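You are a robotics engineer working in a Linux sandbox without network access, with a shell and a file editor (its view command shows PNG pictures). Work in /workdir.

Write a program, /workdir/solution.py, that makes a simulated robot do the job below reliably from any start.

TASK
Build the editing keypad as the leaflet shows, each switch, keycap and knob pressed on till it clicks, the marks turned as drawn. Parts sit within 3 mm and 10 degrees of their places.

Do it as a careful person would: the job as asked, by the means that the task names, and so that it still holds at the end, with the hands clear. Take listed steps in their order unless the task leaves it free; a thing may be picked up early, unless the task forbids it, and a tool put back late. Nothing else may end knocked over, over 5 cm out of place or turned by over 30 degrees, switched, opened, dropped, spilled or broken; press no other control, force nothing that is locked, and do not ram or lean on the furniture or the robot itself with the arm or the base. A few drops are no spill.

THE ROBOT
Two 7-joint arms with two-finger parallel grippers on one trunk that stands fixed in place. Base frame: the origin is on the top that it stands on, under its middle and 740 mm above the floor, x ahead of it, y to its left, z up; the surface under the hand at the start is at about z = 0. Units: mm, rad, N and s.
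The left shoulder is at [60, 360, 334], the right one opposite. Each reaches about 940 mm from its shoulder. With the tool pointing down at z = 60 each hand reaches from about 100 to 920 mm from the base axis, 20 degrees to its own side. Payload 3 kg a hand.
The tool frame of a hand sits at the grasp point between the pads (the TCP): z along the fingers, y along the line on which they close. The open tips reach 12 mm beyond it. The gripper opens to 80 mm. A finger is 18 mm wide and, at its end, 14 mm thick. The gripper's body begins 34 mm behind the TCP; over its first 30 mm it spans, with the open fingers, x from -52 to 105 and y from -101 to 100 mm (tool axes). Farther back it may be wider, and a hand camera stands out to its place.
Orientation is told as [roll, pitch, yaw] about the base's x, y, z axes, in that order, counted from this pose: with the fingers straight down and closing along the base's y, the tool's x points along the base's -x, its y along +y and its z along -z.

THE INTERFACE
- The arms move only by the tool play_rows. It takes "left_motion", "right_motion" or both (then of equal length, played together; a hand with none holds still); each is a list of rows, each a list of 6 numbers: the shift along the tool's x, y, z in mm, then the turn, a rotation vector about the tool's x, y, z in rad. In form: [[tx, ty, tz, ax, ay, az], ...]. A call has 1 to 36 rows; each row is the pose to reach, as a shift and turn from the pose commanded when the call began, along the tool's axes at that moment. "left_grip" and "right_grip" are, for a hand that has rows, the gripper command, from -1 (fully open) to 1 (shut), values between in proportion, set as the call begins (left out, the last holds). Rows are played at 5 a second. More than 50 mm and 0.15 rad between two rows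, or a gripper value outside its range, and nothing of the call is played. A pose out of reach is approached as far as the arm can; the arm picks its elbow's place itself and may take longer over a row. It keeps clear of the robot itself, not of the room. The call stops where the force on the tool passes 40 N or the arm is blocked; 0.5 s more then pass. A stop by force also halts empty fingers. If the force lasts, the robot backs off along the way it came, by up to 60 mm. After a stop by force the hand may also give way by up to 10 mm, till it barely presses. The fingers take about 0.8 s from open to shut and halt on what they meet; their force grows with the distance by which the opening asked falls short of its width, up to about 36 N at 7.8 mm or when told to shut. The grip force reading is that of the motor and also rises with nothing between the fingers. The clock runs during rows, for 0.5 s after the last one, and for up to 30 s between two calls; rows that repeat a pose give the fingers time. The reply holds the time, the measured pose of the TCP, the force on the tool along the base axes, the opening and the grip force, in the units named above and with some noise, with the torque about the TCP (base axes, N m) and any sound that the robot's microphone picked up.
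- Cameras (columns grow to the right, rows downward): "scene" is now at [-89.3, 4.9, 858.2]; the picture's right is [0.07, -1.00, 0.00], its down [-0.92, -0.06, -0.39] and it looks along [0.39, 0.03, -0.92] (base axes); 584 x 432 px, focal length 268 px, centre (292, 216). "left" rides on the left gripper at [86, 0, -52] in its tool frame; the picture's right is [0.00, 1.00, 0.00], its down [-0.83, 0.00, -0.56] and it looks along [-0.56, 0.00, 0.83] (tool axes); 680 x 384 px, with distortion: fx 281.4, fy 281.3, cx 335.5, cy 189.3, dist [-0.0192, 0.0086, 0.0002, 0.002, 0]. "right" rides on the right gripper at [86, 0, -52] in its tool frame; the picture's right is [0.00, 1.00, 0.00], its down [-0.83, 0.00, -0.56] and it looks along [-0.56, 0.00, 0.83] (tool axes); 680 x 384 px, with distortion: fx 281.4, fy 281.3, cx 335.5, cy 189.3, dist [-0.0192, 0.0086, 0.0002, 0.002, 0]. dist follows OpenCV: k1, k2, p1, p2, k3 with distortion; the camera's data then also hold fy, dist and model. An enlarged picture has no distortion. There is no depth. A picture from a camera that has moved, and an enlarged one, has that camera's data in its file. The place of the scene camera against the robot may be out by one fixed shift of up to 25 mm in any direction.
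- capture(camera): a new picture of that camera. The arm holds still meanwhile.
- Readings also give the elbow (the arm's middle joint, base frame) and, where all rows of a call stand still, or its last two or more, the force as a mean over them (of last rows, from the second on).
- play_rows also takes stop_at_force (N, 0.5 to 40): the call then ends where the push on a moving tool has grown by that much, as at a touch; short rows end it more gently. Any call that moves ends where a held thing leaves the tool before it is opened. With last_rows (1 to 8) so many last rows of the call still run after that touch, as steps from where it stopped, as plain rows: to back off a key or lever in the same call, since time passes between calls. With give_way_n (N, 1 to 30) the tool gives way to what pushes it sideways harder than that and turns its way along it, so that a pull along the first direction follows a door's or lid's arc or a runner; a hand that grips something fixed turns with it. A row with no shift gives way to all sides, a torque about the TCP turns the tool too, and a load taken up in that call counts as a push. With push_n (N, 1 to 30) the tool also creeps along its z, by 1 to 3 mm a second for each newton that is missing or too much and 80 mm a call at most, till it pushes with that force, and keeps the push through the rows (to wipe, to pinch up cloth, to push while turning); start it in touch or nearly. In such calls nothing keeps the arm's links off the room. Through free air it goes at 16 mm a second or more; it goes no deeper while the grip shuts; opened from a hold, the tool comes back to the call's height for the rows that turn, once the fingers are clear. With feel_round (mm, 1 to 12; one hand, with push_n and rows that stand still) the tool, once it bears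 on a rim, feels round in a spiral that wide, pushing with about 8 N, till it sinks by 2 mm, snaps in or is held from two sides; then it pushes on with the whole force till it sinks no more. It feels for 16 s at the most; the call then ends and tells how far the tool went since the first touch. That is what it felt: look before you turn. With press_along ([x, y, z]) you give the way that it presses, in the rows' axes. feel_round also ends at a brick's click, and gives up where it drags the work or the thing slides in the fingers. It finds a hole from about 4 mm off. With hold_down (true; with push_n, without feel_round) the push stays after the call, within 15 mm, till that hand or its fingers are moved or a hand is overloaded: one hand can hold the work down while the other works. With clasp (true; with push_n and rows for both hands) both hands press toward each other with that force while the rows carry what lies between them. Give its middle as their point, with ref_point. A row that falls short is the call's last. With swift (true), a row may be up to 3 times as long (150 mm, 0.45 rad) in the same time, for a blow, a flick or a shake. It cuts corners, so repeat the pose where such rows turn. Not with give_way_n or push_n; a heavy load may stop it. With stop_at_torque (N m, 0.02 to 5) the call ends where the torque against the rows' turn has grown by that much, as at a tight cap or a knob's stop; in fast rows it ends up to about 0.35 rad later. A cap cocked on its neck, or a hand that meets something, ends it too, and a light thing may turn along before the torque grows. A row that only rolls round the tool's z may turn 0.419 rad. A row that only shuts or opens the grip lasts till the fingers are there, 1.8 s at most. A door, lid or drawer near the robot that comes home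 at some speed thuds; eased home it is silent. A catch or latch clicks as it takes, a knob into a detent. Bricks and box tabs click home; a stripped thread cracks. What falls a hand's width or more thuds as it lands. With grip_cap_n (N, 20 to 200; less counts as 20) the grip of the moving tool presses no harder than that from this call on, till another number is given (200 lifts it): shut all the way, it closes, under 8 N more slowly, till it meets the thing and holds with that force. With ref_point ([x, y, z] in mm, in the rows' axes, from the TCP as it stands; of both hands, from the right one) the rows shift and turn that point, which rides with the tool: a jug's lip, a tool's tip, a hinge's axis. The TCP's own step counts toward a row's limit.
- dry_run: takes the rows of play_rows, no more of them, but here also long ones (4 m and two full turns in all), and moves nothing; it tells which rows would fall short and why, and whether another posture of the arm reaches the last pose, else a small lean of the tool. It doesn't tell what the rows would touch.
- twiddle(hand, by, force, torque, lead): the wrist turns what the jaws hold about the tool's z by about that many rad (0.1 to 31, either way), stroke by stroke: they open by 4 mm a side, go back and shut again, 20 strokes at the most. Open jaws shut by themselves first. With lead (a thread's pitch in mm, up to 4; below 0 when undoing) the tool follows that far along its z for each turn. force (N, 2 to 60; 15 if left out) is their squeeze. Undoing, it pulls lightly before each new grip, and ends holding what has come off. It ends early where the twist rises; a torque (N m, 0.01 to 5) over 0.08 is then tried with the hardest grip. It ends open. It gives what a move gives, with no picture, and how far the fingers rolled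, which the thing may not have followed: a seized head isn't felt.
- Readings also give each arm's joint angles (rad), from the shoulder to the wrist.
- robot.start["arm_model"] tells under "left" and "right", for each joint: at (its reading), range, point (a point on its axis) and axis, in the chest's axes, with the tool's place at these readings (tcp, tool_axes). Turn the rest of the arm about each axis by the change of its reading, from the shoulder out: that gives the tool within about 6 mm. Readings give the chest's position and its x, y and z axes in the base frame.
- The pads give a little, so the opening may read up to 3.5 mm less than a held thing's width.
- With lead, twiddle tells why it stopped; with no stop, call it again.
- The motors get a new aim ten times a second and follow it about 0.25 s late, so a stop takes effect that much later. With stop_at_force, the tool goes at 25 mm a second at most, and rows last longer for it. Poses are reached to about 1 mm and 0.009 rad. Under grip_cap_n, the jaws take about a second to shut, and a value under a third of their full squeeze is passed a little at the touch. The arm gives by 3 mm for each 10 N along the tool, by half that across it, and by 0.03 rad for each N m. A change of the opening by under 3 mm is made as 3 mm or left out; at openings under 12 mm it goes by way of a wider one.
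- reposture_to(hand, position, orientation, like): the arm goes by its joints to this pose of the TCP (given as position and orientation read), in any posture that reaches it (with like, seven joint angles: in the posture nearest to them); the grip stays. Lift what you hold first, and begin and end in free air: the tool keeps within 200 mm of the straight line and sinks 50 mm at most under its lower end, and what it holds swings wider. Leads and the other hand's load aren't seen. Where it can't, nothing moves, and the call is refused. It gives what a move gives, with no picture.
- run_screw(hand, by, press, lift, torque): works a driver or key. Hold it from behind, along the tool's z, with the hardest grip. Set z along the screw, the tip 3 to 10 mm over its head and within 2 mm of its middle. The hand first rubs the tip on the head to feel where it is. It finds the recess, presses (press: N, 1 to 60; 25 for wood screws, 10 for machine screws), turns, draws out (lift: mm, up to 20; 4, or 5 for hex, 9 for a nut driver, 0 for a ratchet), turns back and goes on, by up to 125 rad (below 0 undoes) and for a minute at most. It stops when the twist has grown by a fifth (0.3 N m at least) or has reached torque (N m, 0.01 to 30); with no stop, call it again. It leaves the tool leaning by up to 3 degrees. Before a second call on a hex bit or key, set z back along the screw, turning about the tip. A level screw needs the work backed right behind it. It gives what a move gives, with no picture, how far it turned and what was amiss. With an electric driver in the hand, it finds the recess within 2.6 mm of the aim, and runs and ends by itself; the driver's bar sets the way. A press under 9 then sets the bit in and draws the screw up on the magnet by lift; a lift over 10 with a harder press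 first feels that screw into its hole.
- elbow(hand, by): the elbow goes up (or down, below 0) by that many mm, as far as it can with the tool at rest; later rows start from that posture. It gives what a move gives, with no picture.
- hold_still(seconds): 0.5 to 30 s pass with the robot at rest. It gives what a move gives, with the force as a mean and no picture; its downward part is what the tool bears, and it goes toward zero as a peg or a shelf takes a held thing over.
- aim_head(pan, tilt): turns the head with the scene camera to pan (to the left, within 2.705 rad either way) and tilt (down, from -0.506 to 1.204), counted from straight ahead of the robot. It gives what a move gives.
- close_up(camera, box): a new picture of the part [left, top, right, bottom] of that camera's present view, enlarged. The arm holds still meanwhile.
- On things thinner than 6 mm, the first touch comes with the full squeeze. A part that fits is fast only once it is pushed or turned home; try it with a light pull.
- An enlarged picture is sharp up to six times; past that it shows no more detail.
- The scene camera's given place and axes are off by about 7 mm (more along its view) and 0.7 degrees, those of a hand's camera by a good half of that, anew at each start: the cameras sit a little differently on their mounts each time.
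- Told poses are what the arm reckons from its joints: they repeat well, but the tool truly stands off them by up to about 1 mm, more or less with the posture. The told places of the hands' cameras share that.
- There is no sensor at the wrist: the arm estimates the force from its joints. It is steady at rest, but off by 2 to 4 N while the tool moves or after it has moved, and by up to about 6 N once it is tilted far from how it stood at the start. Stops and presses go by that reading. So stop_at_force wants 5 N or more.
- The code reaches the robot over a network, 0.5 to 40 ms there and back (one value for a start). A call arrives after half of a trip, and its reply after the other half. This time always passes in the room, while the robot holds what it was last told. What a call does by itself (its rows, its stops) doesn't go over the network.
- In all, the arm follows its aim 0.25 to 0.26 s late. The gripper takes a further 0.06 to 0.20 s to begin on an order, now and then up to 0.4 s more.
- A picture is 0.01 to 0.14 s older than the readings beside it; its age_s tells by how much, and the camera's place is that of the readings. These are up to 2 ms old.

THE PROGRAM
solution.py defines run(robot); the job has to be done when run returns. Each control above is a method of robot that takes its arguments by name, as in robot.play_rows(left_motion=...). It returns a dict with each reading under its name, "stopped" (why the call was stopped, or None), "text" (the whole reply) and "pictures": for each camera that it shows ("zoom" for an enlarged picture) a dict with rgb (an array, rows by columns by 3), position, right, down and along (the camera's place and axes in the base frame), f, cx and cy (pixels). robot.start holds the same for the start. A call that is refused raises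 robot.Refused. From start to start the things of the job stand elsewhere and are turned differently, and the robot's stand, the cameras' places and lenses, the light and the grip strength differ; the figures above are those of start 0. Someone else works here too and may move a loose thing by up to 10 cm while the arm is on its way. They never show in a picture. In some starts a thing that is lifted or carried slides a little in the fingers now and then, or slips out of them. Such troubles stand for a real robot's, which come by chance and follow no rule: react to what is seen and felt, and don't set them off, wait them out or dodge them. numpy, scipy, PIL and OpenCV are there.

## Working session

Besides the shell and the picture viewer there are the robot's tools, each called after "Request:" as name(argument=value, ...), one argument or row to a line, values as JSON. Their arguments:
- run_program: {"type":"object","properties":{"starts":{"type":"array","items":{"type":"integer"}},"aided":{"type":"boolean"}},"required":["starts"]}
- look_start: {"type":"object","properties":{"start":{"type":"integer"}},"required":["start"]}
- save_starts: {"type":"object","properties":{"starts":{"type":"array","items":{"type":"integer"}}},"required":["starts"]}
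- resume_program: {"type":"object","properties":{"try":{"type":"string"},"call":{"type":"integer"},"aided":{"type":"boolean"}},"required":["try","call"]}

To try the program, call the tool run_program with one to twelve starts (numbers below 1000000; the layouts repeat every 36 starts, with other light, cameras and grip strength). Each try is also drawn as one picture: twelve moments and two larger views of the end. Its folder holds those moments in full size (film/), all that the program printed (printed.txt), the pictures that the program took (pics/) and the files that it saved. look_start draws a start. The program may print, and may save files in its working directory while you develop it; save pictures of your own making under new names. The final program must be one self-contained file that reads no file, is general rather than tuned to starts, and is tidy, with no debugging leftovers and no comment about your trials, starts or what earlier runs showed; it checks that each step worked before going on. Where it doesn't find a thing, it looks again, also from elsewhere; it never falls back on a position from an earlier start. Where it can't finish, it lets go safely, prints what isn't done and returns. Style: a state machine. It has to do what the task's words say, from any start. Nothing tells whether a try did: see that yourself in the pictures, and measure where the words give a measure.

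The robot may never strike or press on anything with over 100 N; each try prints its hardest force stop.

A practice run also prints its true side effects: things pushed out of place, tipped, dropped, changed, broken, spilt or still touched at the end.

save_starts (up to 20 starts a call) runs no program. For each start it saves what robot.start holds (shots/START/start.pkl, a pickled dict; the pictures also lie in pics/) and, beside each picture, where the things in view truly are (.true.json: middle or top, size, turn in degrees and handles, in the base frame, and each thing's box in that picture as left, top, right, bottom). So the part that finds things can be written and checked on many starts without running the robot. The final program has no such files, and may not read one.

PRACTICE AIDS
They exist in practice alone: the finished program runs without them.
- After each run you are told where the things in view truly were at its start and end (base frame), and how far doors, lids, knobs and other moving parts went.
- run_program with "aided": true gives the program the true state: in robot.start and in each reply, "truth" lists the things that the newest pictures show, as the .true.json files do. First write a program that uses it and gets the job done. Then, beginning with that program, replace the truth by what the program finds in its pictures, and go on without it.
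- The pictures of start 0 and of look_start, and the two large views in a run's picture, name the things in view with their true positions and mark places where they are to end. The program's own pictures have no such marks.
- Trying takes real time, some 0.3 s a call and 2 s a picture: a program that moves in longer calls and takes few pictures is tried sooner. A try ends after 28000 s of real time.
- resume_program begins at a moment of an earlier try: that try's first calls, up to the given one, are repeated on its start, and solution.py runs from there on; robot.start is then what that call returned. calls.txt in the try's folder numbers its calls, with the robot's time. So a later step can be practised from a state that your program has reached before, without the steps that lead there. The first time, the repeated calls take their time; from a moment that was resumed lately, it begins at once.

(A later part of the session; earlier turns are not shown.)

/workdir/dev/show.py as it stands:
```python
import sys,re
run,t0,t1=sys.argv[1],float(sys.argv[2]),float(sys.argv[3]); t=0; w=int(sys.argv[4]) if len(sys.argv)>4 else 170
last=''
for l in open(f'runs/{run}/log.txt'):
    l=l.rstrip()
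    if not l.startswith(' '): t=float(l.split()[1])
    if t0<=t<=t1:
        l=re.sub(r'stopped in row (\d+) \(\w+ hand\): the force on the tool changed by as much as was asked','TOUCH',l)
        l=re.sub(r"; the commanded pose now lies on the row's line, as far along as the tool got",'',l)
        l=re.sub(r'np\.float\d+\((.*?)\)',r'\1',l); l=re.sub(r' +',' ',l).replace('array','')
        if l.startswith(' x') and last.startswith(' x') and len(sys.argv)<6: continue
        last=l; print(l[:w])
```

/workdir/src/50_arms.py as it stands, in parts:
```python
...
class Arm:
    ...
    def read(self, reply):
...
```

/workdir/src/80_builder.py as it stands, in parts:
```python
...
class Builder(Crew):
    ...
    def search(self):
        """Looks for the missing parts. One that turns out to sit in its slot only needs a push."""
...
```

```bash
cd /workdir && python dev/show.py 039_start260 405 470 220 all | head -90
```

```text
choose 411.20
 JOB left switch [438.72 83.18 17.3 0.46 -0.5 ] -> None [392.96 47.17 15.58 1.17 0.83] 1
approach 411.20
take 419.90
 creep [ 0.28 0.52 -0.1 ] [-0.08 0.23 0.17]
 gripped -0.20 14.60
carry 424.80
 x left [330. 0. 200. 0. 0.] 1 row 1, 2, 3 (row 1: joint 5, 6 at its end (1 is at the shoulder); short by 9.0 mm and 0.035 rad; another posture of the arm reaches the last pose)
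 x left [330. 0. 200. 0. 0.] 3 row 1, 2, 3, 4, 5 (row 1: joint 5, 6 at its end (1 is at the shoulder); short by 23.0 mm and 0.017 rad; another posture of the arm reaches the last po
 x left [330. 0. 200. 0. 0.] 6 row 2, 3, 4, 5, 6, 7, 8 (row 2: joint 5, 6 at its end (1 is at the shoulder); short by 14.0 mm and 0.052 rad; another posture of the arm reaches the l
 x left [330. 0. 200. 0. 0.] 6 row 6, 7 (row 6: joint 5, 6 at its end (1 is at the shoulder); short by 76.0 mm and 0.367 rad; another posture of the arm reaches the last pose)
 x left [330. 0. 200. 0.47 -0.5 ] 1 row 1, 2, 3 (row 1: joint 5, 6 at its end (1 is at the shoulder); short by 23.0 mm and 0.017 rad; another posture of the arm reaches the last pose)
 x left [330. 0. 200. 0.47 -0.5 ] 3 row 1, 2, 3, 4, 5 (row 1: joint 5, 6 at its end (1 is at the shoulder); short by 23.0 mm and 0.017 rad; another posture of the arm reaches the last po
 x left [330. 0. 200. 0.47 -0.5 ] 6 row 2, 3, 4, 5, 6, 7, 8 (row 2: joint 5, 6 at its end (1 is at the shoulder); short by 14.0 mm and 0.052 rad; another posture of the arm reaches the l
 x left [330. 0. 200. 0.47 -0.5 ] 6 row 6, 7 (row 6: joint 5, 6 at its end (1 is at the shoulder); short by 84.0 mm and 0.175 rad; another posture of the arm reaches the last pose)
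 x left [330. 0. 200. 0.47 -0.5 ] 6 row 1, 2, 3, 4, 5, 6, 7 (row 1: joint 5, 6 at its end (1 is at the shoulder); short by 99.0 mm and 0.175 rad; another posture of the arm reaches the l
 x left [315.54 151.2 200. 0.47 0. ] 1 row 2, 3 (row 2: joint 5, 6 at its end (1 is at the shoulder); short by 69.0 mm and 0.192 rad; another posture of the arm reaches the last pose)
 x left [315.54 151.2 200. 0.47 0. ] 3 row 1, 2, 3, 4, 5, 6 (row 1: joint 5, 6 at its end (1 is at the shoulder); short by 23.0 mm and 0.017 rad; another posture of the arm reaches the last
 x left [315.54 151.2 200. 0.47 0. ] 6 row 2, 3, 4, 5, 6, 7, 8 (row 2: joint 5, 6 at its end (1 is at the shoulder); short by 14.0 mm and 0.052 rad; another posture of the arm reaches the l
 x left [315.54 151.2 200. 0.47 0. ] 6 row 7, 8 (row 7: joint 5, 6 at its end (1 is at the shoulder); short by 75.0 mm and 0.227 rad; another posture of the arm reaches the last pose)
 ASTRAY [26.41 1.28 49.72 0.01 -0. 0.01] [ 1.55 0.56 -0.68 2.05 2.86 -0.57 -1.48] {'stopped': None, 'left hand out of reach, approached as far as the arm can': 'row 2 (row 2: joint 5, 6 at its end (1 is at the shoulder);
 reposture refused [ 1.55 0.56 -0.68 2.05 2.86 -0.57 -1.48] it found no way there; nothing moved
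 x left [392.96 47.17 15.58 1.17 0.83] 1 row 1, 2, 3 (row 1: joint 5, 6 at its end (1 is at the shoulder); short by 22.0 mm and 0.454 rad; another posture of the arm reaches the last pose)
 x left [392.96 47.17 15.58 1.17 0.83] 3 row 1, 2, 3, 4, 6 (row 1: joint 5, 6 at its end (1 is at the shoulder); short by 99.0 mm and 0.017 rad; another posture of the arm reaches the last po
 x left [392.96 47.17 15.58 1.17 0.83] 6 row 1, 2, 3, 4, 5, 7 (row 1: joint 5, 6 at its end (1 is at the shoulder); short by 20.0 mm and 0.087 rad; another posture of the arm reaches the last
 x left [392.96 47.17 15.58 1.17 0.83] 6 row 1, 2, 3, 4, 5, 6, 7, 8 (row 1: joint 5, 6 at its end (1 is at the shoulder); short by 9.0 mm and 0.017 rad; another posture of the arm reaches the
 x left [392.96 47.17 15.58 1.17 0.83] 6 row 1, 2, 3, 4, 5, 6, 7, 8 (row 1: joint 5, 6 at its end (1 is at the shoulder); short by 17.0 mm and 0.436 rad; another posture of the arm reaches th
mishap 427.70
 MISHAP 14.60 [413.9 72.8 143. ]
 x left [392.91 47.08 15.58 1.17 0.83] 1 row 1, 2, 3 (row 1: joint 5, 6 at its end (1 is at the shoulder); short by 25.0 mm and 0.506 rad; another posture of the arm reaches the last pose)
 x left [392.91 47.08 15.58 1.17 0.83] 3 row 1, 2, 3, 4, 6 (row 1: joint 5, 6 at its end (1 is at the shoulder); short by 110.0 mm and 0.0 rad; another posture of the arm reaches the last pos
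 x left [392.91 47.08 15.58 1.17 0.83] 6 row 1, 2, 3, 4, 5, 7 (row 1: joint 5, 6 at its end (1 is at the shoulder); short by 31.0 mm and 0.122 rad; another posture of the arm reaches the last
 x left [392.91 47.08 15.58 1.17 0.83] 6 row 1, 2, 3, 4, 5, 6, 7, 8 (row 1: joint 5, 6 at its end (1 is at the shoulder); short by 15.0 mm and 0.017 rad; another posture of the arm reaches th
 x left [392.91 47.08 15.58 1.17 0.83] 6 row 1, 2, 3, 4, 5, 6, 7, 8 (row 1: joint 5, 6 at its end (1 is at the shoulder); short by 20.0 mm and 0.489 rad; another posture of the arm reaches th
 x left [397.09 202.92 15.58 4.31 0.83] 1 row 2, 3, 4, 5 (row 2: joint 5, 6 at its end (1 is at the shoulder); short by 21.0 mm and 0.559 rad; another posture of the arm reaches the last pose)
 x left [397.09 202.92 15.58 4.31 0.83] 3 row 1, 2, 3, 4, 5, 6, 7, 8 (row 1: joint 5, 6 at its end (1 is at the shoulder); short by 110.0 mm and 0.0 rad; another posture of the arm reaches the
 x left [397.09 202.92 15.58 4.31 0.83] 6 row 1, 2, 3, 4, 5, 6, 7, 8 (row 1: joint 5, 6 at its end (1 is at the shoulder); short by 31.0 mm and 0.122 rad; another posture of the arm reaches th
 x left [397.09 202.92 15.58 4.31 0.83] 6 row 1, 2, 3, 4, 5, 7, 8, 9, 10, 11 (row 1: joint 5, 6 at its end (1 is at the shoulder); short by 15.0 mm and 0.017 rad; another posture of the arm re
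 x left [397.09 202.92 15.58 4.31 0.83] 6 row 2, 3, 4, 5, 6, 7, 8, 9, 10, 11 (row 2: joint 5, 6 at its end (1 is at the shoulder); short by 7.0 mm and 0.279 rad; another posture of the arm rea
 x left [397.09 262.92 15.58 4.31 0.83] 1 row 2, 3, 4, 5 (row 2: joint 5, 6 at its end (1 is at the shoulder); short by 27.0 mm and 0.489 rad; another posture of the arm reaches the last pose)
 x left [397.09 262.92 15.58 4.31 0.83] 3 row 1, 2, 3, 4, 5, 6, 7, 8 (row 1: joint 5, 6 at its end (1 is at the shoulder); short by 110.0 mm and 0.0 rad; another posture of the arm reaches the
 x left [397.09 262.92 15.58 4.31 0.83] 6 row 1, 2, 3, 4, 5, 6, 7, 8 (row 1: joint 5, 6 at its end (1 is at the shoulder); short by 31.0 mm and 0.122 rad; another posture of the arm reaches th
 x left [397.09 262.92 15.58 4.31 0.83] 6 row 1, 2, 3, 4, 5, 7, 8, 9, 10, 11 (row 1: joint 5, 6 at its end (1 is at the shoulder); short by 15.0 mm and 0.017 rad; another posture of the arm re
 x left [397.09 262.92 15.58 4.31 0.83] 6 row 2, 3, 4, 5, 6, 7, 8, 9, 10, 11 (row 2: joint 5, 6 at its end (1 is at the shoulder); short by 10.0 mm and 0.279 rad; another posture of the arm re
 x left [402.91 217.08 15.58 1.17 0.83] 1 row 1, 2, 3, 4 (row 1: joint 5, 6 at its end (1 is at the shoulder); short by 42.0 mm and 0.314 rad; another posture of the arm reaches the last pose)
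 x left [402.91 217.08 15.58 1.17 0.83] 3 row 1, 2, 3, 4, 5, 6, 7 (row 1: joint 5, 6 at its end (1 is at the shoulder); short by 110.0 mm and 0.0 rad; another posture of the arm reaches the la
 x left [402.91 217.08 15.58 1.17 0.83] 6 row 1, 2, 3, 4, 5, 6, 7, 8 (row 1: joint 5, 6 at its end (1 is at the shoulder); short by 31.0 mm and 0.122 rad; another posture of the arm reaches th
 x left [402.91 217.08 15.58 1.17 0.83] 6 row 1, 2, 3, 4, 5, 6, 7, 8 (row 1: joint 5, 6 at its end (1 is at the shoulder); short by 15.0 mm and 0.017 rad; another posture of the arm reaches th
 x left [402.91 217.08 15.58 1.17 0.83] 6 row 1, 2, 3, 4, 5, 6, 7, 8 (row 1: joint 5, 6 at its end (1 is at the shoulder); short by 42.0 mm and 0.611 rad; another posture of the arm reaches th
 x left [402.91 277.08 15.58 1.17 0.83] 1 row 1, 2, 3, 4 (row 1: joint 5, 6 at its end (1 is at the shoulder); short by 32.0 mm and 0.192 rad; another posture of the arm reaches the last pose)
 x left [402.91 277.08 15.58 1.17 0.83] 3 row 1, 2, 3, 4, 6, 7, 8 (row 1: joint 5, 6 at its end (1 is at the shoulder); short by 110.0 mm and 0.0 rad; another posture of the arm reaches the la
 x left [402.91 277.08 15.58 1.17 0.83] 6 row 1, 2, 3, 4, 5, 6, 7, 8 (row 1: joint 5, 6 at its end (1 is at the shoulder); short by 31.0 mm and 0.122 rad; another posture of the arm reaches th
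 x left [402.91 277.08 15.58 1.17 0.83] 6 row 1, 2, 3, 4, 5, 6, 7, 8 (row 1: joint 5, 6 at its end (1 is at the shoulder); short by 15.0 mm and 0.017 rad; another posture of the arm reaches th
 x left [402.91 277.08 15.58 1.17 0.83] 6 row 1, 2, 3, 4, 5, 6, 7, 8 (row 1: joint 5, 6 at its end (1 is at the shoulder); short by 45.0 mm and 0.611 rad; another posture of the arm reaches th
carry 429.90
 x left [330. 0. 200. 0. 0.] 1 row 1, 2 (row 1: joint 5, 6 at its end (1 is at the shoulder); short by 124.0 mm and 0.663 rad; another posture of the arm reaches the last pose)
 x left [330. 0. 200. 0. 0.] 3 row 1, 2, 3, 4 (row 1: joint 5, 6 at its end (1 is at the shoulder); short by 124.0 mm and 0.0 rad; another posture of the arm reaches the last pose)
 x left [330. 0. 200. 0. 0.] 6 row 1, 2, 3, 4, 5, 6, 7 (row 1: joint 5, 6 at its end (1 is at the shoulder); short by 31.0 mm and 0.122 rad; another posture of the arm reaches the l
 x left [330. 0. 200. 0. 0.] 6 row 1, 2, 3, 4, 5, 6, 7 (row 1: joint 5, 6 at its end (1 is at the shoulder); short by 15.0 mm and 0.017 rad; another posture of the arm reaches the l
 x left [330. 0. 200. 0.45 -0.5 ] 1 row 1, 2 (row 1: joint 5, 6 at its end (1 is at the shoulder); short by 124.0 mm and 0.0 rad; another posture of the arm reaches the last pose)
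 x left [330. 0. 200. 0.45 -0.5 ] 3 row 1, 2, 3, 4 (row 1: joint 5, 6 at its end (1 is at the shoulder); short by 124.0 mm and 0.0 rad; another posture of the arm reaches the last pose)
 x left [330. 0. 200. 0.45 -0.5 ] 6 row 1, 2, 3, 4, 5, 6, 7 (row 1: joint 5, 6 at its end (1 is at the shoulder); short by 31.0 mm and 0.122 rad; another posture of the arm reaches the l
 x left [330. 0. 200. 0.45 -0.5 ] 6 row 1, 2, 3, 4, 5, 6, 7 (row 1: joint 5, 6 at its end (1 is at the shoulder); short by 15.0 mm and 0.017 rad; another posture of the arm reaches the l
 x left [330. 0. 200. 0.45 -0.5 ] 6 row 1, 2, 3, 4, 5, 6, 7 (row 1: joint 5, 6 at its end (1 is at the shoulder); short by 72.0 mm and 0.279 rad; another posture of the arm reaches the l
 x left [316.06 151.83 200. 0.45 0. ] 1 row 1, 2 (row 1: joint 5, 6 at its end (1 is at the shoulder); short by 115.0 mm and 0.436 rad; another posture of the arm reaches the last pose)
 x left [316.06 151.83 200. 0.45 0. ] 3 row 1, 2, 3, 4, 5 (row 1: joint 5, 6 at its end (1 is at the shoulder); short by 124.0 mm and 0.0 rad; another posture of the arm reaches the last pos
 x left [316.06 151.83 200. 0.45 0. ] 6 row 1, 2, 3, 4, 5, 6, 7 (row 1: joint 5, 6 at its end (1 is at the shoulder); short by 31.0 mm and 0.122 rad; another posture of the arm reaches the l
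 x left [316.06 151.83 200. 0.45 0. ] 6 row 1, 2, 3, 4, 5, 6, 7 (row 1: joint 5, 6 at its end (1 is at the shoulder); short by 15.0 mm and 0.017 rad; another posture of the arm reaches the l
 ASTRAY [26.62 1.66 50.07 0.01 -0. -0. ] [ 1.56 0.56 -0.68 2.06 2.85 -0.57 -1.48] {'stopped': None, 'left hand out of reach, approached as far as the arm can': 'row 1 (row 1: joint 5, 6 at its end (1 is at the shoulder);
 reposture refused [ 1.56 0.56 -0.68 2.06 2.85 -0.57 -1.48] it found no way there; nothing moved
set_down 434.90
 creep [ 0.21 -0.01 0.4 ] [ 0.03 -0.23 0.37]
 set down [436.48 81.23 9.8 ] []
choose 442.20
search 442.20
 x left [330. 0. 200. 0. 0.] 1 row 1, 2, 3 (row 1: joint 5, 6 at its end (1 is at the shoulder); short by 10.0 mm and 0.035 rad; another posture of the arm reaches the last pose)
 x left [330. 0. 200. 0. 0.] 3 row 1, 2, 3, 4, 5 (row 1: joint 5, 6 at its end (1 is at the shoulder); short by 23.0 mm and 0.017 rad; another posture of the arm reaches the last po
 x left [330. 0. 200. 0. 0.] 6 row 2, 3, 4, 5, 6, 7, 8 (row 2: joint 5, 6 at its end (1 is at the shoulder); short by 15.0 mm and 0.052 rad; another posture of the arm reaches the l
 x left [330. 0. 200. 0. 0.] 6 row 6, 7 (row 6: joint 5, 6 at its end (1 is at the shoulder); short by 78.0 mm and 0.367 rad; another posture of the arm reaches the last pose)
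 x left [330. 0. 200. 0.46 -0.5 ] 1 row 1, 2, 3 (row 1: joint 5, 6 at its end (1 is at the shoulder); short by 23.0 mm and 0.017 rad; another posture of the arm reaches the last pose)
 x left [330. 0. 200. 0.46 -0.5 ] 3 row 1, 2, 3, 4, 5 (row 1: joint 5, 6 at its end (1 is at the shoulder); short by 23.0 mm and 0.017 rad; another posture of the arm reaches the last po
 x left [330. 0. 200. 0.46 -0.5 ] 6 row 2, 3, 4, 5, 6, 7, 8 (row 2: joint 5, 6 at its end (1 is at the shoulder); short by 15.0 mm and 0.052 rad; another posture of the arm reaches the l
 x left [330. 0. 200. 0.46 -0.5 ] 6 row 6, 7 (row 6: joint 5, 6 at its end (1 is at the shoulder); short by 86.0 mm and 0.157 rad; another posture of the arm reaches the last pose)
 x left [330. 0. 200. 0.46 -0.5 ] 6 row 1, 2, 3, 4, 5, 6, 7 (row 1: joint 5, 6 at its end (1 is at the shoulder); short by 100.0 mm and 0.175 rad; another posture of the arm reaches the
 x left [314.19 149.55 200. 0.46 0. ] 1 row 2, 3 (row 2: joint 5, 6 at its end (1 is at the shoulder); short by 74.0 mm and 0.209 rad; another posture of the arm reaches the last pose)
 x left [314.19 149.55 200. 0.46 0. ] 3 row 1, 2, 3, 4, 5, 6 (row 1: joint 5, 6 at its end (1 is at the shoulder); short by 23.0 mm and 0.017 rad; another posture of the arm reaches the last
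 x left [314.19 149.55 200. 0.46 0. ] 6 row 2, 3, 4, 5, 6, 7, 8 (row 2: joint 5, 6 at its end (1 is at the shoulder); short by 15.0 mm and 0.052 rad; another posture of the arm reaches the l
 x left [314.19 149.55 200. 0.46 0. ] 6 row 7, 8 (row 7: joint 5, 6 at its end (1 is at the shoulder); short by 75.0 mm and 0.227 rad; another posture of the arm reaches the last pose)
 ASTRAY [27.13 1.08 49.68 0.01 -0. 0. ] [ 1.57 0.56 -0.68 2.05 2.86 -0.57 -1.48] {'stopped': None, 'left hand out of reach, approached as far as the arm can': 'row 2 (row 2: joint 5, 6 at its end (1 is at the shoulder); 
 case [217.83 -88.25 0.88] -22.91 [-0.46 0.14 1.24]
```

```bash
cd /workdir && cat src/50_arms.py src/70_plans.py
```

```text
# ---------------------------------------------------------------- arms

TIPS = 12.5   # how far the finger tips reach beyond the tool's origin
CARRY = 68.0  # the height of the tool at which a held part clears everything on the case
SHOULDER_Z, WRIST_BACK, WRIST_ASIDE = 334.0, 207.0, 88.0  # the wrist's middle lies behind the tool and off its axis
HAND_TOP = np.array([300.0, 45.0])  # how far the rim at the top of the wrist lies behind the tool, and off its axis

# The gripper as blocks (lowest and highest corner, tool axes): body, the box on its back, camera, wrist.
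HAND_BLOCKS = np.array([[(-22, -102, -110), (22, 102, -34)], [(-52, -18, -77), (-28, 18, -40)],
                        [(70, -16, -80), (94, 16, -43)], [(94, -16, -80), (107, 16, -54)],
                        [(-60, -60, -250), (60, 60, -110)]], float)
FINGER_BLOCKS = np.array([[(-9, 0, -9), (9, 14.5, TIPS)], [(-10.5, 4, -34), (10.5, 25.5, -6)]], float)
HAND_POINTS = np.vstack([grid(*block, spacing) for block, spacing in zip(HAND_BLOCKS, (15, 12, 14, 14, 60))]
                        + [at_height(disc(90), -112)])
FINGER_POINTS = np.vstack([grid(*block, spacing) for block, spacing in zip(FINGER_BLOCKS, (5, 11))])
PALM, *FINGER = [prism(rectangle(low[0], high[0], low[1], high[1]), low[2], high[2])
                 for low, high in (HAND_BLOCKS[0], *FINGER_BLOCKS)]


def hand_points(opening):
    finger = FINGER_POINTS + (0, opening / 2, 0)
    return np.vstack([HAND_POINTS, finger, finger * (1, -1, 1)])


def hand_screens(tool, opening):
    """What blocks the view of a hand's camera, as (solid, pose) pairs."""
    fingers = [tool @ Pose.flat(0, 0, 0, yaw) @ Pose((0, opening / 2, 0)) for yaw in (0, np.pi)]
    return [(PALM, tool)] + [(solid, finger) for solid in FINGER for finger in fingers]


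def stance(position, yaw, pitch=0.0):
    """A pose of the tool as (x, y, z, yaw, pitch)."""
    return np.r_[position, yaw, pitch]


def pose_of(at):
    return tool_pose(at[:3], at[3], at[4])


def stance_of(pose):
    return stance(pose.p, pose.yaw, np.arcsin(pose.R[2, 0]))


def at_level(at, z):
    return np.r_[at[:2], z, at[3:]]


def raised(at, by):
    return at_level(at, at[2] + by)


def backed(at, rise):
    """The stance in which the hand is this much higher, drawn back along its fingers."""
    return at + np.r_[rise * np.tan(at[4]) * np.array([np.cos(at[3]), np.sin(at[3])]), rise, 0, 0]


def hover(at):
    """The stance from which the tool comes down on this one."""
    return backed(at, max(CARRY - at[2], min(30, 90 - at[2]), 0))


def sweep(at, opening, shutting):
    """Points of the hand in a stance and on its way down to it; if it is `shutting`, also between its fingers."""
    between = grid((-9, -opening / 2, -9), (9, opening / 2, TIPS), 6)
    points = pose_of(at)(np.vstack([hand_points(opening)] + [between] * shutting))
    rises = (0, 9, 18, 32) if at[4] and at[2] < 50 else (0,)
    return np.vstack([points + (backed(at, rise) - at)[:3] for rise in rises])


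def zoom_box(view, points, margin):
    """The part of a camera's view that holds these points with `margin` mm round them."""
    pixels = view.project(points)
    pad = margin * view.scale(np.mean(points, 0))
    low, high = pixels.min(0) - pad, pixels.max(0) + pad
    half = view.size / 2 * np.clip(((high - low) / view.size).max(), 1 / 6, 1)
    middle = np.clip((low + high) / 2, half, view.size - half)
    return [int(round(value)) for value in np.r_[middle - half, middle + half]]


class Arm:
    """One arm with its gripper and camera."""

    def __init__(self, robot, side):
        self.robot, self.side, self.sign = robot, side, 1 if side == "left" else -1
        self.shoulder = np.array(robot.start["arm_model"][side]["point"][0][:2])
        self.clicked, self.shut = False, False
        self.read(robot.start)
        self.aim = self.pose
        self.lens = View(robot.start["pictures"][side])
        self.mount = self.pose.inverse() @ self.lens.told
        self.fix, self.calibrated = np.zeros(6), False
        self.ready = stance((330, 0, 200), 0)
        self.park = stance((330, 560 * self.sign, 240), 0.6 * self.sign)

    def read(self, reply):
        axes = Rotation.from_euler("xyz", reply[self.side + "_orientation"]).as_matrix() @ TOOL_DOWN
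        self.pose = Pose(reply[self.side + "_position"], axes)
        self.width, self.joints = reply[self.side + "_width"], reply[self.side + "_joint angles"]
        self.force = np.array(reply[self.side + "_contact_force"])  #DBG
        self.stopped = reply["stopped"]
        self.clicked = self.clicked or "snap" in str(reply.get("heard"))
        self.time = reply["time"]  #DBG
        if self.stopped or reply.get("heard"): log("   .", self.side, self.time, self.stopped, reply.get("heard"), self.pose.p, self.force, self.width)  #DBG

    @property
    def at(self):
        return stance_of(self.aim)

    @property
    def holding(self):
        return self.shut and self.width > 4

    @property
    def slouches(self):
        """Whether the elbow has drifted so far aside that joints may meet their limits."""
        return max(abs(self.joints[2]), abs(self.joints[4])) > 0.6

    def bearing(self, at):
        return np.arctan2(*(at[:2] - self.shoulder)[::-1])

    def twist(self, at):
        """How far a stance turns the wrist from the middle of its range."""
        return wrap(at[3] - self.bearing(at) + self.sign * QUARTER / 2)

    def wrist(self, at):
        """Where a stance puts the middle of the wrist, counted from the shoulder."""
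        tool = pose_of(at).moved(-np.r_[self.shoulder, SHOULDER_Z])
        inward = tool.inverse().p[:2]
        return tool((*WRIST_ASIDE * inward / np.linalg.norm(inward), -WRIST_BACK))

    def strain(self, at):
        """By how much a stance brings the wrist nearer to the shoulder than the arm folds.
        Fingers that point away from the shoulder need more room."""
        outward = -np.sin(at[4]) * np.cos(at[3] - self.bearing(at))
        return 214 + 120 * max(0, outward) - np.linalg.norm(self.wrist(at))

    def porch(self, bearing, yaw, z):
        """A stance at this bearing from the shoulder in which the arm is free to swing round."""
        return stance((*self.shoulder + 330 * np.array([np.cos(bearing), np.sin(bearing)]), z), yaw)

    def swung(self, at, bearing):
        """The same stance, swung round the shoulder to this bearing."""
        swing = bearing - self.bearing(at)
        return np.r_[self.shoulder + turn(swing * UP)[:2, :2] @ (at[:2] - self.shoulder), at[2], at[3] + swing, at[4]]

    def wound(self, at):
        """The same stance with its yaw counted within the range of the wrist."""
        return np.r_[at[:3], self.bearing(at) - self.sign * QUARTER / 2 + self.twist(at), at[4]]

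    def trace(self, path, step, swing, start=None):
        """Stances along the path from where the arm is, no more than `step` mm and `swing` rad apart."""
        here, trace = self.wound(self.at if start is None else start), []
        for there in map(self.wound, path):
            if np.linalg.norm(there[:2] - here[:2]) < 30 and abs(wrap(there[3] - here[3])) < 0.3:
                there[3] = here[3] + wrap(there[3] - here[3])
            count = max(1, int(np.ceil(max(np.linalg.norm((there - here)[:3]) / step,
                                           np.linalg.norm((there - here)[3:]) / swing))))
            trace += list(np.linspace(here, there, count + 1)[1:])
            here = there
        return trace

    def rows(self, trace, swing):
        """The rows that play a trace. If the tool has been knocked askew, they first turn it back by easy steps."""
        steps = [self.aim.step_to(pose_of(at)) for at in trace]
        shares = np.linspace(0, 1, 2 + int(np.linalg.norm(steps[0][3:]) / (swing + 0.01)))[1:-1]
        return {self.side + "_motion": [step.tolist() for step in (*np.outer(shares, steps[0]), *steps)]}

    def trouble(self, path):
        """What keeps the arm from following the path, or None."""
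        try:
            reply = self.robot.dry_run(**self.rows(self.trace(path, 150, 0.7), 0.7))
        except self.robot.Refused as refusal:
            return str(refusal)
        return reply.get(self.side + " hand would fall short")

    def move(self, *path, rest=0, opening=None, step=45.0, **options):
        """Follows the path and stays at its end for `rest` rows; tells whether the tool got there."""
        trace = self.trace(path, step, 0.135)
        trace += trace[-1:] * rest
        if opening is not None:
            options[self.side + "_grip"], self.shut = 1 - opening / 40, opening == 0
        for first in range(0, len(trace), 32):
            piece = trace[first:first + 32]
            reply = self.robot.play_rows(**self.rows(piece, 0.135), **options)
            self.read(reply)
            self.aim = pose_of(piece[-1])
            miss = 0 if "stop_at_force" in options else apart(self.aim, self.pose)
            if not self.stopped and miss > 5: log("   ASTRAY", self.aim.step_to(self.pose), np.array(self.joints), {k: v for k, v in reply.items() if not k.startswith(("left_", "right_", "chest", "head", "text", "pictures", "time"))})  #DBG
            if self.stopped or miss > 3.5 or "commanded pose" in reply["text"]:
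                self.aim = self.pose
            if self.stopped or miss > 8:
                return False
        return True

    def creep(self, goal, heights, tolerance, point=np.zeros(3)):
        """Comes down on a stance by way of these heights over it, trimming its aim at each so that
        `point` (tool axes) gets to where it should. The last step is repeated if it ends too far off."""
        trim = np.zeros(5)
        for height in (*heights, *heights[-1:] * 3):
            wanted = backed(goal, height)
            if not self.move(wanted + trim, step=4, stop_at_force=8):
                return False
            miss = self.pose(point) - pose_of(wanted)(point)
            if np.linalg.norm(miss) > 8:
                self.aim = self.pose
                return False
            trim[:4] -= 0.5 * np.r_[miss, wrap(self.pose.yaw - wanted[3])]
            if height == heights[-1] and np.all(np.abs(miss) < tolerance):
                break
        log("    creep", self.pose(point) - pose_of(wanted)(point), np.degrees(pose_of(wanted).step_to(self.pose)[3:]))  #DBG
        return True

    def touch_down(self, z, force=6):
        """Sinks slowly toward this height until the tool meets something with this force."""
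        self.move(at_level(self.at, z), step=1.3, stop_at_force=force)

    def circle(self, z, radius):
        """Sinks toward this height and draws a small circle, so that a part that bears on a rim finds its way in."""
        centre = at_level(self.at, z)
        ring = [centre + np.r_[offset, 0, 0, 0] for offset in disc(radius, 8) if radius]
        self.move(centre, *ring, *ring[:1], centre, step=1.0, stop_at_force=28)

    def grip(self, opening):
        """Takes any load off the tool, then opens or shuts the fingers."""
        if self.pose.p[2] - self.at[2] > 1:
            self.move(at_level(self.at, self.pose.p[2]))
        self.move(raised(self.at, 0.4 if opening else 0), rest=2, opening=opening)

    def rise(self, z=CARRY):
        """Draws back along the fingers to this height, unless the tool is there already."""
        return self.at[2] > z - 1 or self.move(backed(self.at, z - self.at[2]), step=20, rest=1)

    def draw_back(self, z):
        """Brings the hand toward the robot; tells whether nothing stopped it. Near the wall it first rises
        to this height, leaning back so that its top gets no nearer to the cabinet that hangs there."""
        def top(lean):
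            return HAND_TOP @ (np.cos(lean), np.sin(lean))

        x, y, start, yaw, pitch = self.at
        leans = np.linspace(-pitch, 0.8, 11)[1:] if x > 520 and start < z else []
        path = [stance((x, y, min(z, start - 1 + top(-pitch) - top(lean))), yaw, -lean) for lean in leans]
        self.move(*path, stance((min(x, 380), y, z if path else start), yaw), rest=1, step=25)
        return not self.stopped

    def reposture(self, at):
        """Goes to a stance in free air with the elbow up; tells whether that was possible."""
        at = self.wound(at)
        reach, rise = np.linalg.norm(at[:2] - self.shoulder) - WRIST_ASIDE, at[2] + WRIST_BACK - SHOULDER_Z
        span = min(np.hypot(reach, rise), 715)
        lift = np.arctan2(reach, rise) - np.arccos(np.clip((span ** 2 - 47600) / (653 * span), -1, 1)) - 0.255
        bend = np.pi + 0.467 - np.arccos(np.clip((260900 - span ** 2) / 256600, -1, 1))
        like = [-self.sign * self.bearing(at), lift, 0, min(bend, 3), 0, np.pi - lift - bend,
                self.sign * (at[3] - self.bearing(at))]
        try:
            self.read(self.robot.reposture_to(hand=self.side, position=at[:3].tolist(), like=list(map(float, like)),
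                                              orientation=[0.0, float(at[4]), float(wrap(at[3]))]))
        except self.robot.Refused:
            log("   reposture refused", np.array(self.joints), __import__("sys").exc_info()[1])  #DBG
            return False
        self.aim = self.pose
        return not self.stopped

    def would_see(self, points, at):
        """Which of the points the camera has well in view when the open hand is in this stance."""
        lens, tool = self.lens, pose_of(at)
        lens.camera = tool @ self.mount
        return lens.inside(lens.project(points), 40) & ~lens.hidden(points, hand_screens(tool, 80), 5)

    def look(self, points=None, margin=0.0):
        """A picture from the hand's camera, enlarged round `points` if they are given."""
        if points is None:
            picture = self.robot.capture(camera=self.side)["pictures"][self.side]
        else:
            self.lens.camera = (self.pose @ self.mount).nudged(self.fix)
            box = zoom_box(self.lens, np.array(points), margin)
            picture = self.robot.close_up(camera=self.side, box=box)["pictures"]["zoom"]
        view = View(picture, self.fix)
        view.tool = view.told @ self.mount.inverse()
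        view.screens = hand_screens(view.tool, self.width)
        return view


# ---------------------------------------------------------------- plans

PLAY = 7.5  # how much wider than a part the fingers open for it
PITCHES = (-0.5, 0.85)  # beyond these the camera or the back of the hand meets the table
# Ways to lean the hand: its pitch; how far the fingers lap over the part's middle; and how far the hand stays
# to one side, as a share of what the open fingers allow, so that one of them sweeps the part in.
LEANS = [(0, 9, 0), (0, 5, 0), (0, 13, 0), (-0.3, 6, 0), (0.35, 6, 0), (0.6, 5, 0)]
LEANS += itertools.product((-0.5, 0.85, 0.95), (8, 5, 2.5), (0,))
LEANS += itertools.product((-0.5, 0.85, 0.95), (10, 7), (0.5, -0.5, 1, -1))
SKEWS = (0, 0.2, -0.2, 0.4, -0.4, 0.6, -0.6)


class Grip:
    """A way to take something: the tool's stance, the thing's width between the fingers, and how far it lies
    from their middle. They open to `gape` to take it, and to `opening` to let it go."""

    def __init__(self, at, width, aside=0.0, awkwardness=0.0):
        self.at, self.width, self.aside, self.awkwardness = at, width, aside, awkwardness
        self.opening, self.gape = width + PLAY, width + PLAY + 2 * abs(aside)

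    def holding(self, pose):
        """Where a thing that lies at this pose will be in the tool's axes once the fingers have shut."""
        return (pose_of(self.at).inverse() @ pose).moved((0, -self.aside, 0))


def finger_edge(pitch, height):
    """How far the fingers of a leaning hand reach ahead of the tool's origin, this high over their lowest corner."""
    sine, cosine = np.sin(abs(pitch)), np.cos(pitch)
    return TIPS * sine - 9 * cosine + min(height / max(sine, 0.01), 18) * cosine


def grips(points, yaws, tips, skews=(0,), leans=LEANS, awkward=0.0):
    """Grips on the body that the points span, with the tool at about one of these yaws and the finger tips
    at one of these heights."""
    found, middle = [], (points.min(0) + points.max(0)) / 2
    for yaw, skew in itertools.product(yaws, skews):
        ahead, across = turn((0, 0, yaw + skew))[:2, :2].T
        width = np.ptp(points[:, :2] @ across)
        for (pitch, lap, side), z in itertools.product(leans, tips):
            aside, height = side * (80 - PLAY - width) / 2, z + TIPS * np.cos(pitch) + 9 * abs(np.sin(pitch))
            short = (finger_edge(pitch, max(middle[2] - z, 2)) - lap) * (-1 if pitch < 0 else 1)
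            awkwardness = abs(pitch) + 2 * abs(skew) + 0.01 * (lap - 9) ** 2 + 0.7 * abs(side) + 0.15 * (z - tips[0])
            at = stance((*middle[:2] + short * ahead - aside * across, height), yaw + skew, pitch)
            found.append(Grip(at, width, aside, awkward + awkwardness))
    return found


def part_grips(part, plain=False):
    """Grips that close on two opposite sides of a part, however it lies; if `plain`, only upright, square ones."""
    kind, axes = part.kind, part.pose.R.T
    if kind.period:
        sides = [axis for axis in axes if abs(axis[2]) < 0.72]
    else:
        sides = disc(1)[:12] if abs(axes[2, 2]) > 0.9 else [np.cross(axes[2], UP), axes[2]]
    yaws = [np.arctan2(side[1], side[0]) + flip for side in sides for flip in (QUARTER, -QUARTER)]
    if plain:
        return grips(part.pose(kind.points), yaws, [kind.tips], leans=LEANS[:1])
    points = part.pose(kind.points)
    tips = np.arange(part.bottom + (0.8 if part.standing else 1.2), points[:, 2].max() - 6, 2.5)
    return grips(points, yaws, tips[:3] if part.standing else tips, SKEWS if len(sides) < 3 else (0,))


class Job:
    """One carry: the arm takes the part with this grip to the stance `goal`, over a slot or on a free spot.
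    Without a part, it slides the case by its shafts. Of the jobs of two arms, the one of less `cost` is preferred."""

    def __init__(self, part, grip, goal, slot=None, cost=0.0):
        self.part, self.grip, self.goal, self.slot, self.cost = part, grip, goal, slot, cost
        self.held = part and grip.holding(part.pose)
        self.way, self.tries = None, 0
        self.case_seen = False  # whether the case has just been measured from elsewhere than over the slot

    def follow(self, part):
        """Moves the grip to where a standing part has been seen to be."""
        shift, yaw = part.pose.p - self.part.pose.p, part.pose.yaw - self.part.pose.yaw
        yaw = wrap(yaw, part.kind.period) if part.kind.period and self.slot else 0
        self.grip.at = self.grip.at + np.r_[shift[:2], 0, yaw, 0]
        self.part = part


class Planner:
    """Finds ways and jobs for one arm that keep clear of the bench and that the arm can reach."""

    def __init__(self, arm, bench):
        self.arm, self.bench = arm, bench
        self.setbacks = []  # the stances in which something went wrong

    def mistrust(self, at):
        return sum(np.linalg.norm((at - bad)[:2]) < 12 and abs(wrap(at[3] - bad[3])) + abs(at[4] - bad[4]) < 0.25
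                   for bad in self.setbacks)

    def trouble_with(self, grip):
        return grip.awkwardness + 2 * self.mistrust(grip.at) + max(0, self.arm.strain(hover(grip.at))) / 30

    def reaches(self, at, strain=55.0):
        """Whether a stance lies within the span of the arm and the turn of its wrist, with at most this strain,
        and keeps the forearm well over the bench."""
        wrist = self.arm.wrist(at)
        return (np.linalg.norm(wrist) < 700 - 70 * abs(at[4]) and wrist[2] + SHOULDER_Z > 105
                and abs(self.arm.twist(at)) < 2.75 and self.arm.strain(hover(at)) < strain and self.mistrust(at) < 2)

    def fits(self, at, opening, spare=None, strain=55.0):
        return self.reaches(at, strain) and self.bench.room(at, opening, spare) > 0

    def lookouts(self, stances, case):
        """Those of the stances that the open hand fits in and that show the case; first the ones that show
        the most of its sockets and don't strain the arm."""
        def shown(at):
            return self.arm.would_see(case(at_height(SOCKETS, PLATE_Z)), at).sum()

        return sorted((at for at in stances if shown(at) > 3 and self.fits(at, 80)),
                      key=lambda at: max(0, self.arm.strain(at)) - 5 * shown(at))

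    def way(self, goal, before=()):
        """Waypoints to above `goal`, from where the arm is or from the end of the path `before`; or None."""
        arm, over = self.arm, hover(goal)
        start = before[-1] if before else arm.at
        hub = np.r_[arm.ready[:2], max(start[2], over[2])]
        swing = np.linspace(*[(arm.bearing(at), arm.wound(at)[3]) for at in (start, over)], 5)
        paths = [[over], [np.r_[hub, start[3:]], np.r_[hub, goal[3:]], over],
                 [arm.porch(bearing, yaw, 150) for bearing, yaw in swing] + [over]]
        paths += [[arm.swung(backed(at, 15), angle) for angle, _ in swing] + [over] for at in (start, over) if at[4]]
        traces = [[start] + arm.trace(path, 30, 0.2, start) for path in paths]
        least = min(0, self.bench.room(start, 40) - 1)
        for path, trace in sorted(zip(paths, traces), key=lambda pair: max(0, *map(arm.strain, pair[1])) // 15):
            if all(self.bench.room(at, 40) > least for at in trace):
                trouble = arm.trouble([*before, *path, goal])
                if trouble: log("      x", arm.side, goal, len(path), str(trouble)[:150])  #DBG
                if not trouble:
                    return path
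        return None

    def viewpoints(self, point, height):
        """Stances at this height from which the hand's camera sees a point well, each from another side."""
        arm, choices, sides = self.arm, [], []
        offsets = at_height(grid((-150, -150), (150, 150), 25), height - point[2])
        for turned, pitch in itertools.product((0, -1.9, 1.5, -1, 0.8, -2.8), (0.15, 0.6, -0.2)):
            yaw = arm.bearing(point) + arm.sign * turned
            camera = tool_pose(point, yaw, pitch) @ arm.mount
            x, y, z = camera.inverse()(point - offsets).T
            for offset in offsets[(np.abs(x) < 0.7 * z) & (y > -0.4 * z) & (y < 0.15 * z)]:
                at, side = stance(point + offset, yaw, pitch), camera.p + offset - point
                cost = np.linalg.norm(offset[:2]) / 60 + 0.1 * abs(turned) + 2 * abs(pitch - 0.15)
                choices.append((cost + max(0, arm.strain(at)) / 20, at, side / np.linalg.norm(side)))
        for _, at, side in sorted(choices, key=lambda choice: choice[0]):
            if all(side @ other < 0.82 for other in sides) and self.fits(at, 80):
                sides.append(side)
                yield at

    def over_slot(self, slot, case, margin=0.0):
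        """The stances in which the fingers can bring a part into a slot: they close across the rows."""
        position = case((*slot.home.p[:2], slot.rim + slot.kind.tips + TIPS))
        stances = [stance(position, case.yaw + yaw) for yaw in (0, np.pi)]
        return [at for at in stances if self.reaches(at, -margin) and self.bench.hand_room(at, 30) > margin]

    def takes(self, part, spare):
        """The upright, square grips with which the hand gets at a standing part."""
        return (grip for grip in part_grips(part, plain=True) if self.fits(grip.at, grip.gape, spare, 15))

    def placings(self, part, slots, spare):
        """Jobs that take a standing part straight to one of these slots."""
        case, period = self.bench.case, part.kind.period
        for grip, slot in itertools.product(self.takes(part, spare), slots):
            for goal in self.over_slot(slot, case) if slot.kind is part.kind else ():
                if not period or abs(wrap(part.pose.yaw + goal[3] - grip.at[3] - case.yaw, period)) < 0.1:
                    yield Job(part, grip, goal, slot)

    def fitting(self, parts, slots):
        """The placings of all these parts, the handiest first."""
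        def effort(job):
            arm, take, goal = self.arm, job.grip.at, job.goal
            turns = np.abs(np.diff([arm.wound(at)[3] for at in (arm.at, take, goal)])).sum()
            return (slots.index(job.slot) + turns + 0.3 * abs(arm.twist(goal)) + np.linalg.norm((take - goal)[:2]) / 200
                    + 5 * (self.mistrust(take) + self.mistrust(goal)))

        return sorted((job for part in parts for job in self.placings(part, slots, part)), key=effort)

    def landings(self, part, held, opening, pitch, spots, drawback):
        """Stances of this pitch that set a held part on one of the spots, the best first.
        `drawback` tells how bad it is to leave the part at a pose."""
        found = []
        for rank, spot in enumerate(spots):
            for yaw in self.bench.case.yaw + np.arange(4) * QUARTER:
                tool = tool_pose((0, 0, 0), yaw, pitch)
                lowest = min((tool @ held)(part.kind.points)[:, 2].min(), tool(hand_points(opening))[:, 2].min() - 0.5)
                at = stance((*spot - (tool @ held)(part.kind.middle)[:2], -lowest), yaw, pitch)
                if self.fits(at, opening + 4, part, 0):
                    found.append((abs(self.arm.twist(at)) + 0.7 * rank + drawback(pose_of(at) @ held), at))
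            if sum(cost < 0.7 * rank + 2 for cost, _ in found) > 3:
                break
        return [at for cost, at in sorted(found, key=lambda entry: entry[0]) if cost < np.inf]

    def shifting(self, part, spots, drawback):
        """Jobs that bring a part to one of these spots, and as far toward upright as the hand can roll it."""
        choices, across = [], max(0, -self.arm.sign * part.middle[1] - 150) / 200
        for grip in part_grips(part):
            axis = pose_of(grip.at).R.T @ part.pose.R[:, 2]
            pitch = np.clip(np.arctan2(axis[0], -axis[2]), *PITCHES) if abs(axis[1]) < 0.8 else grip.at[4]
            tilt = np.arccos(np.clip(tool_pose((0, 0, 0), 0, pitch).R[2] @ axis, -1, 1))
            choices.append((self.trouble_with(grip) + 3 * tilt, grip, pitch))
        choices.sort(key=lambda choice: choice[0])
        possible = ((cost, grip, pitch) for cost, grip, pitch in choices if self.fits(grip.at, grip.gape, part))
        for cost, grip, pitch in itertools.islice(possible, 60):
            for goal in self.landings(part, grip.holding(part.pose), grip.opening, pitch, spots, drawback)[:2]:
                yield Job(part, grip, goal, cost=cost + across)

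    def sliding(self, target):
        """Jobs that slide the case to this pose by both its shafts, or else by one."""
        case, leans = self.bench.case, [lean for lean in LEANS if not lean[2]]
        ends = [case(at_height(disc(3, 8) + spot, SHAFT_Z - 4)) for spot in SHAFTS]
        choices = grips(np.vstack(ends), (case.yaw, case.yaw + np.pi), [PLATE_Z + 5], leans=leans)
        for end in ends:
            choices += grips(end, np.arange(12) * np.pi / 6, [PLATE_Z + 5], leans=leans, awkward=1.5)
        for grip in sorted(choices, key=self.trouble_with):
            grip.opening = grip.gape = grip.gape + 5
            goal = stance_of(target @ case.inverse() @ pose_of(grip.at))
            if self.fits(grip.at, grip.gape) and self.reaches(goal) and self.bench.hand_room(goal, grip.gape) > 0:
                yield Job(None, grip, goal, cost=self.trouble_with(grip))

    def first_possible(self, jobs):
        """The first of the jobs for which the arm has a way to the thing and on to the goal."""
        ways = {}
        for job in itertools.islice(jobs, 400):
            at = job.grip.at.tobytes()
            if self.mistrust(job.goal) < 2 and len(ways) < 60:
                job.way = ways[at] = ways[at] if at in ways else self.way(job.grip.at)
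                if job.way and self.way(job.goal, job.way + [job.grip.at, job.way[-1]]):
                    return job
                if job.way:
                    self.setbacks.append(job.goal)
        return None
```

```bash
cd /workdir && python dev/show.py 039_start260 300 412 200 all | grep -v '^ *x ' | head -70; python dev/show.py 039_start260 470 560 200 all | grep -v '^ *x ' | head -70
```

```text
approach 303.40
 seen [-0.22 0.41 0. ] 0.99
take 307.70
 creep [ 0.03 0.15 -0.4 ] [0.29 0. 0.13]
 gripped -0.40 14.50
carry 314.00
 FORCED [235.3 -54.2 69.8]
mishap 320.60
 MISHAP 0.00 [234.8 -54.9 69.6]
choose 322.40
search 322.40
 case [217.9 -88.37 -0.22] -23.16 [ 0.06 -0.21 -0.07]
 suspects []
 suspects [(0.12, 102, -22, 8), (0.1, 102, 9, 8), (0.1, 118, -98, 34), (0.08, 326, -186, 8), (0.08, 222, -18, 8), (0.08, 218, -34, 34)]
 suspects [(0.21, 225, -96, 34), (0.17, 237, -144, 34), (0.12, 233, -160, 8), (0.12, 101, -24, 8), (0.11, 105, -24, 8), (0.11, 261, -52, 34)]
 odd 0.019146157
 odd 0.018008022
 odd 0.0040458026
 examined [225.9 -96.37 34. ] [225.9 -96.37 34. ] [('switch', ([ 214.27, -102.82, 28.72]), 18.5, 69, 0.15), ('switch', ([234.32, -90.49, 43.62]), 35.5, 170, 0.3)]
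 odd 0.021445824
 odd 0.036028527
 odd 0.011271174
 examined [ 237.9 -144.37 34. ] [ 237.9 -144.37 34. ] [('switch', ([ 251.58, -167.39, 33.97]), 25.6, 113, 0.25), ('switch', ([ 234.41, -153.2 , 30.23]), 19.4, 73, 0.23)]
 case [218.29 -88.39 -0.37] -23.23 [ 0.39 -0.01 -0.15]
 parts [('pink ', 196, -218), ('knob', 59, -218), ('black', 220, 66), ('switc', 217, 379), ('switc', 223, 242), ('switc', 109, 238), ('purpl', 338, -197), ('yello', 322, -289), ('red k', 268, 51), ('k
 suspects [(0.31, 440, 82, 8), (0.31, 439, 80, 8), (0.21, 321, 348, 8), (0.2, 321, 348, 8), (0.2, 318, 350, 8), (0.19, 322, 345, 8)]
 odd 0.30261758
 odd 0.4387292
 odd 0.2905028
 examined [440.14 82.65 8. ] [443.14 82.65 5. ] [('switch', ([439.55, 83.47, 9.1 ]), 0.8, 76, 0.92)]
choose 411.20
 JOB left switch [438.72 83.18 17.3 0.46 -0.5 ] -> None [392.96 47.17 15.58 1.17 0.83] 1
approach 411.20
take 470.30
 creep [-0.02 -0.07 -0.16] [-0.13 0.17 0.29]
 gripped -0.26 14.60
carry 475.60
 ASTRAY [26.38 0.54 48.37 0. -0. 0.01] [ 1.57 0.56 -0.68 2.05 2.86 -0.58 -1.49] {'stopped': None, 'left hand out of reach, approached as far as the arm can': 'row 2 (row 2: joint 5, 6 at its end (1 is
 reposture refused [ 1.57 0.56 -0.68 2.05 2.86 -0.58 -1.49] it found no way there; nothing moved
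mishap 478.40
 MISHAP 14.60 [410. 69.6 144.9]
carry 479.80
 ASTRAY [22.25 1.26 41.4 0.01 -0. -0.01] [ 1.59 0.53 -0.7 2.07 2.84 -0.57 -1.47] {'stopped': None, 'left hand out of reach, approached as far as the arm can': 'row 1 (row 1: joint 5, 6 at its end (1 i
 reposture refused [ 1.59 0.53 -0.7 2.07 2.84 -0.57 -1.47] it found no way there; nothing moved
set_down 483.60
 creep [ 0.04 -0.26 -0.36] [-0.01 -0.06 0.19]
 set down [433.85 80.26 8.43] []
choose 490.90
search 490.90
 ASTRAY [26.04 0.91 47.65 0.01 0. 0. ] [ 1.58 0.55 -0.68 2.06 2.85 -0.57 -1.47] {'stopped': None, 'left hand out of reach, approached as far as the arm can': 'row 2 (row 2: joint 5, 6 at its end (1 is
 case [217.75 -87.91 0.65] -22.87 [-0.08 0.34 -0.22]
 suspects [(1.0, 433, 80, 8)]
 odd 0.303227
 odd 0.43157393
 odd 0.28256026
 examined [433.85 80.26 8.43] [436.85 80.26 5.43] [('switch', ([433.5 , 80.48, 9.13]), 0.8, 76, 0.91)]
choose 511.00
 JOB left switch [432.57 80.18 17.32 0.43 -0.5 ] -> None [397.12 202.84 15.58 4.31 0.83] 1
approach 511.00
take 519.20
 creep [0.13 0.62 0.38] [-0.17 -0.17 -0.1 ]
 gripped 0.18 14.60
carry 524.30
 ASTRAY [25.56 1.3 45.18 -0. -0. -0. ] [ 1.59 0.55 -0.7 2.06 2.86 -0.58 -1.49] {'stopped': None, 'left hand out of reach, approached as far as the arm can': 'row 2 (row 2: joint 5, 6 at its end (1 is 
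 reposture refused [ 1.59 0.55 -0.7 2.06 2.86 -0.58 -1.49] it found no way there; nothing moved
mishap 527.10
 MISHAP 14.60 [406.8 69.5 148. ]
carry 528.60
 ASTRAY [21.06 1.36 39.77 0.01 -0. 0. ] [ 1.61 0.53 -0.71 2.08 2.84 -0.57 -1.48] {'stopped': None, 'left hand out of reach, approached as far as the arm can': 'row 1 (row 1: joint 5, 6 at its end (1 i
 reposture refused [ 1.61 0.53 -0.71 2.08 2.84 -0.57 -1.48] it found no way there; nothing moved
set_down 532.50
 creep [0. 0.19 0.58] [-0.25 -0.06 -0.15]
 set down [430.98 79.26 9.03] []
choose 539.80
search 539.80
 ASTRAY [24.5 1.21 45.3 0.01 -0. -0. ] [ 1.6 0.54 -0.7 2.07 2.85 -0.57 -1.48] {'stopped': None, 'left hand out of reach, approached as far as the arm can': 'row 2 (row 2: joint 5, 6 at its end (1 is a
 case [217.89 -88.15 0.85] -22.93 [ 0.14 -0.25 0.2 ]
 suspects [(1.0, 430, 79, 9)]
 odd 0.3054101
 odd 0.42469066
 odd 0.28091568
 examined [430.98 79.26 9.03] [433.98 79.26 6.03] [('switch', ([431.03, 79.39, 9.05]), 0.8, 76, 0.9)]
choose 559.80
 JOB left switch [430.07 79.11 17.24 0.41 -0.5 ] -> None [397.11 202.84 15.58 4.31 0.83] 1
approach 559.80
```

```bash
cd /workdir && grep -n "" runs/039_start260/calls.txt | awk -F: '$1<4' | cut -c1-250; ls runs/039_start260; python - <<'E'
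import re
L=open('/workdir/runs/039_start260/calls.txt').read().splitlines()
for l in L:
    m=re.search(r'([\d.]+) s',l)
    if m and 385<float(m.group(1))<430: print(l[:200])
E
```

```text
1:1 4.0 s play_rows
2:2 5.3 s play_rows
3:3 7.1 s reposture_to
calls.txt
film
film.png
log.txt
pics
printed.txt
solution.py
384 386.9 s reposture_to
385 386.9 s capture
386 387.0 s close_up
387 387.1 s close_up
388 387.1 s close_up
389 387.1 s close_up
390 387.2 s close_up
391 387.2 s close_up
392 387.2 s close_up
393 387.2 s close_up
394 387.3 s close_up
395 387.3 s close_up
396 387.3 s close_up
397 387.4 s close_up
398 387.4 s close_up
399 400.8 s reposture_to
400 400.8 s dry_run
401 402.5 s play_rows
402 402.5 s close_up
403 402.7 s dry_run
404 405.9 s play_rows
405 405.9 s close_up
406 406.1 s dry_run
407 406.1 s dry_run
408 406.2 s dry_run
409 406.2 s dry_run
410 406.3 s dry_run
411 406.4 s dry_run
412 406.4 s dry_run
413 406.5 s dry_run
414 406.6 s dry_run
415 406.7 s dry_run
416 406.7 s dry_run
417 411.2 s play_rows
418 411.2 s close_up
419 415.9 s dry_run
420 416.0 s dry_run
421 419.9 s play_rows
422 419.9 s dry_run
423 421.0 s play_rows
424 422.4 s play_rows
425 423.5 s play_rows
426 424.8 s play_rows
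427 426.1 s play_rows
428 426.2 s dry_run
429 426.2 s dry_run
430 426.3 s dry_run
431 426.3 s dry_run
432 426.4 s dry_run
433 426.4 s dry_run
434 426.4 s dry_run
435 426.4 s dry_run
436 426.5 s dry_run
437 426.5 s dry_run
438 426.6 s dry_run
439 426.6 s dry_run
440 426.6 s dry_run
441 427.7 s play_rows
442 427.8 s dry_run
443 427.8 s dry_run
444 427.9 s dry_run
445 427.9 s dry_run
446 428.0 s dry_run
447 429.9 s play_rows
```

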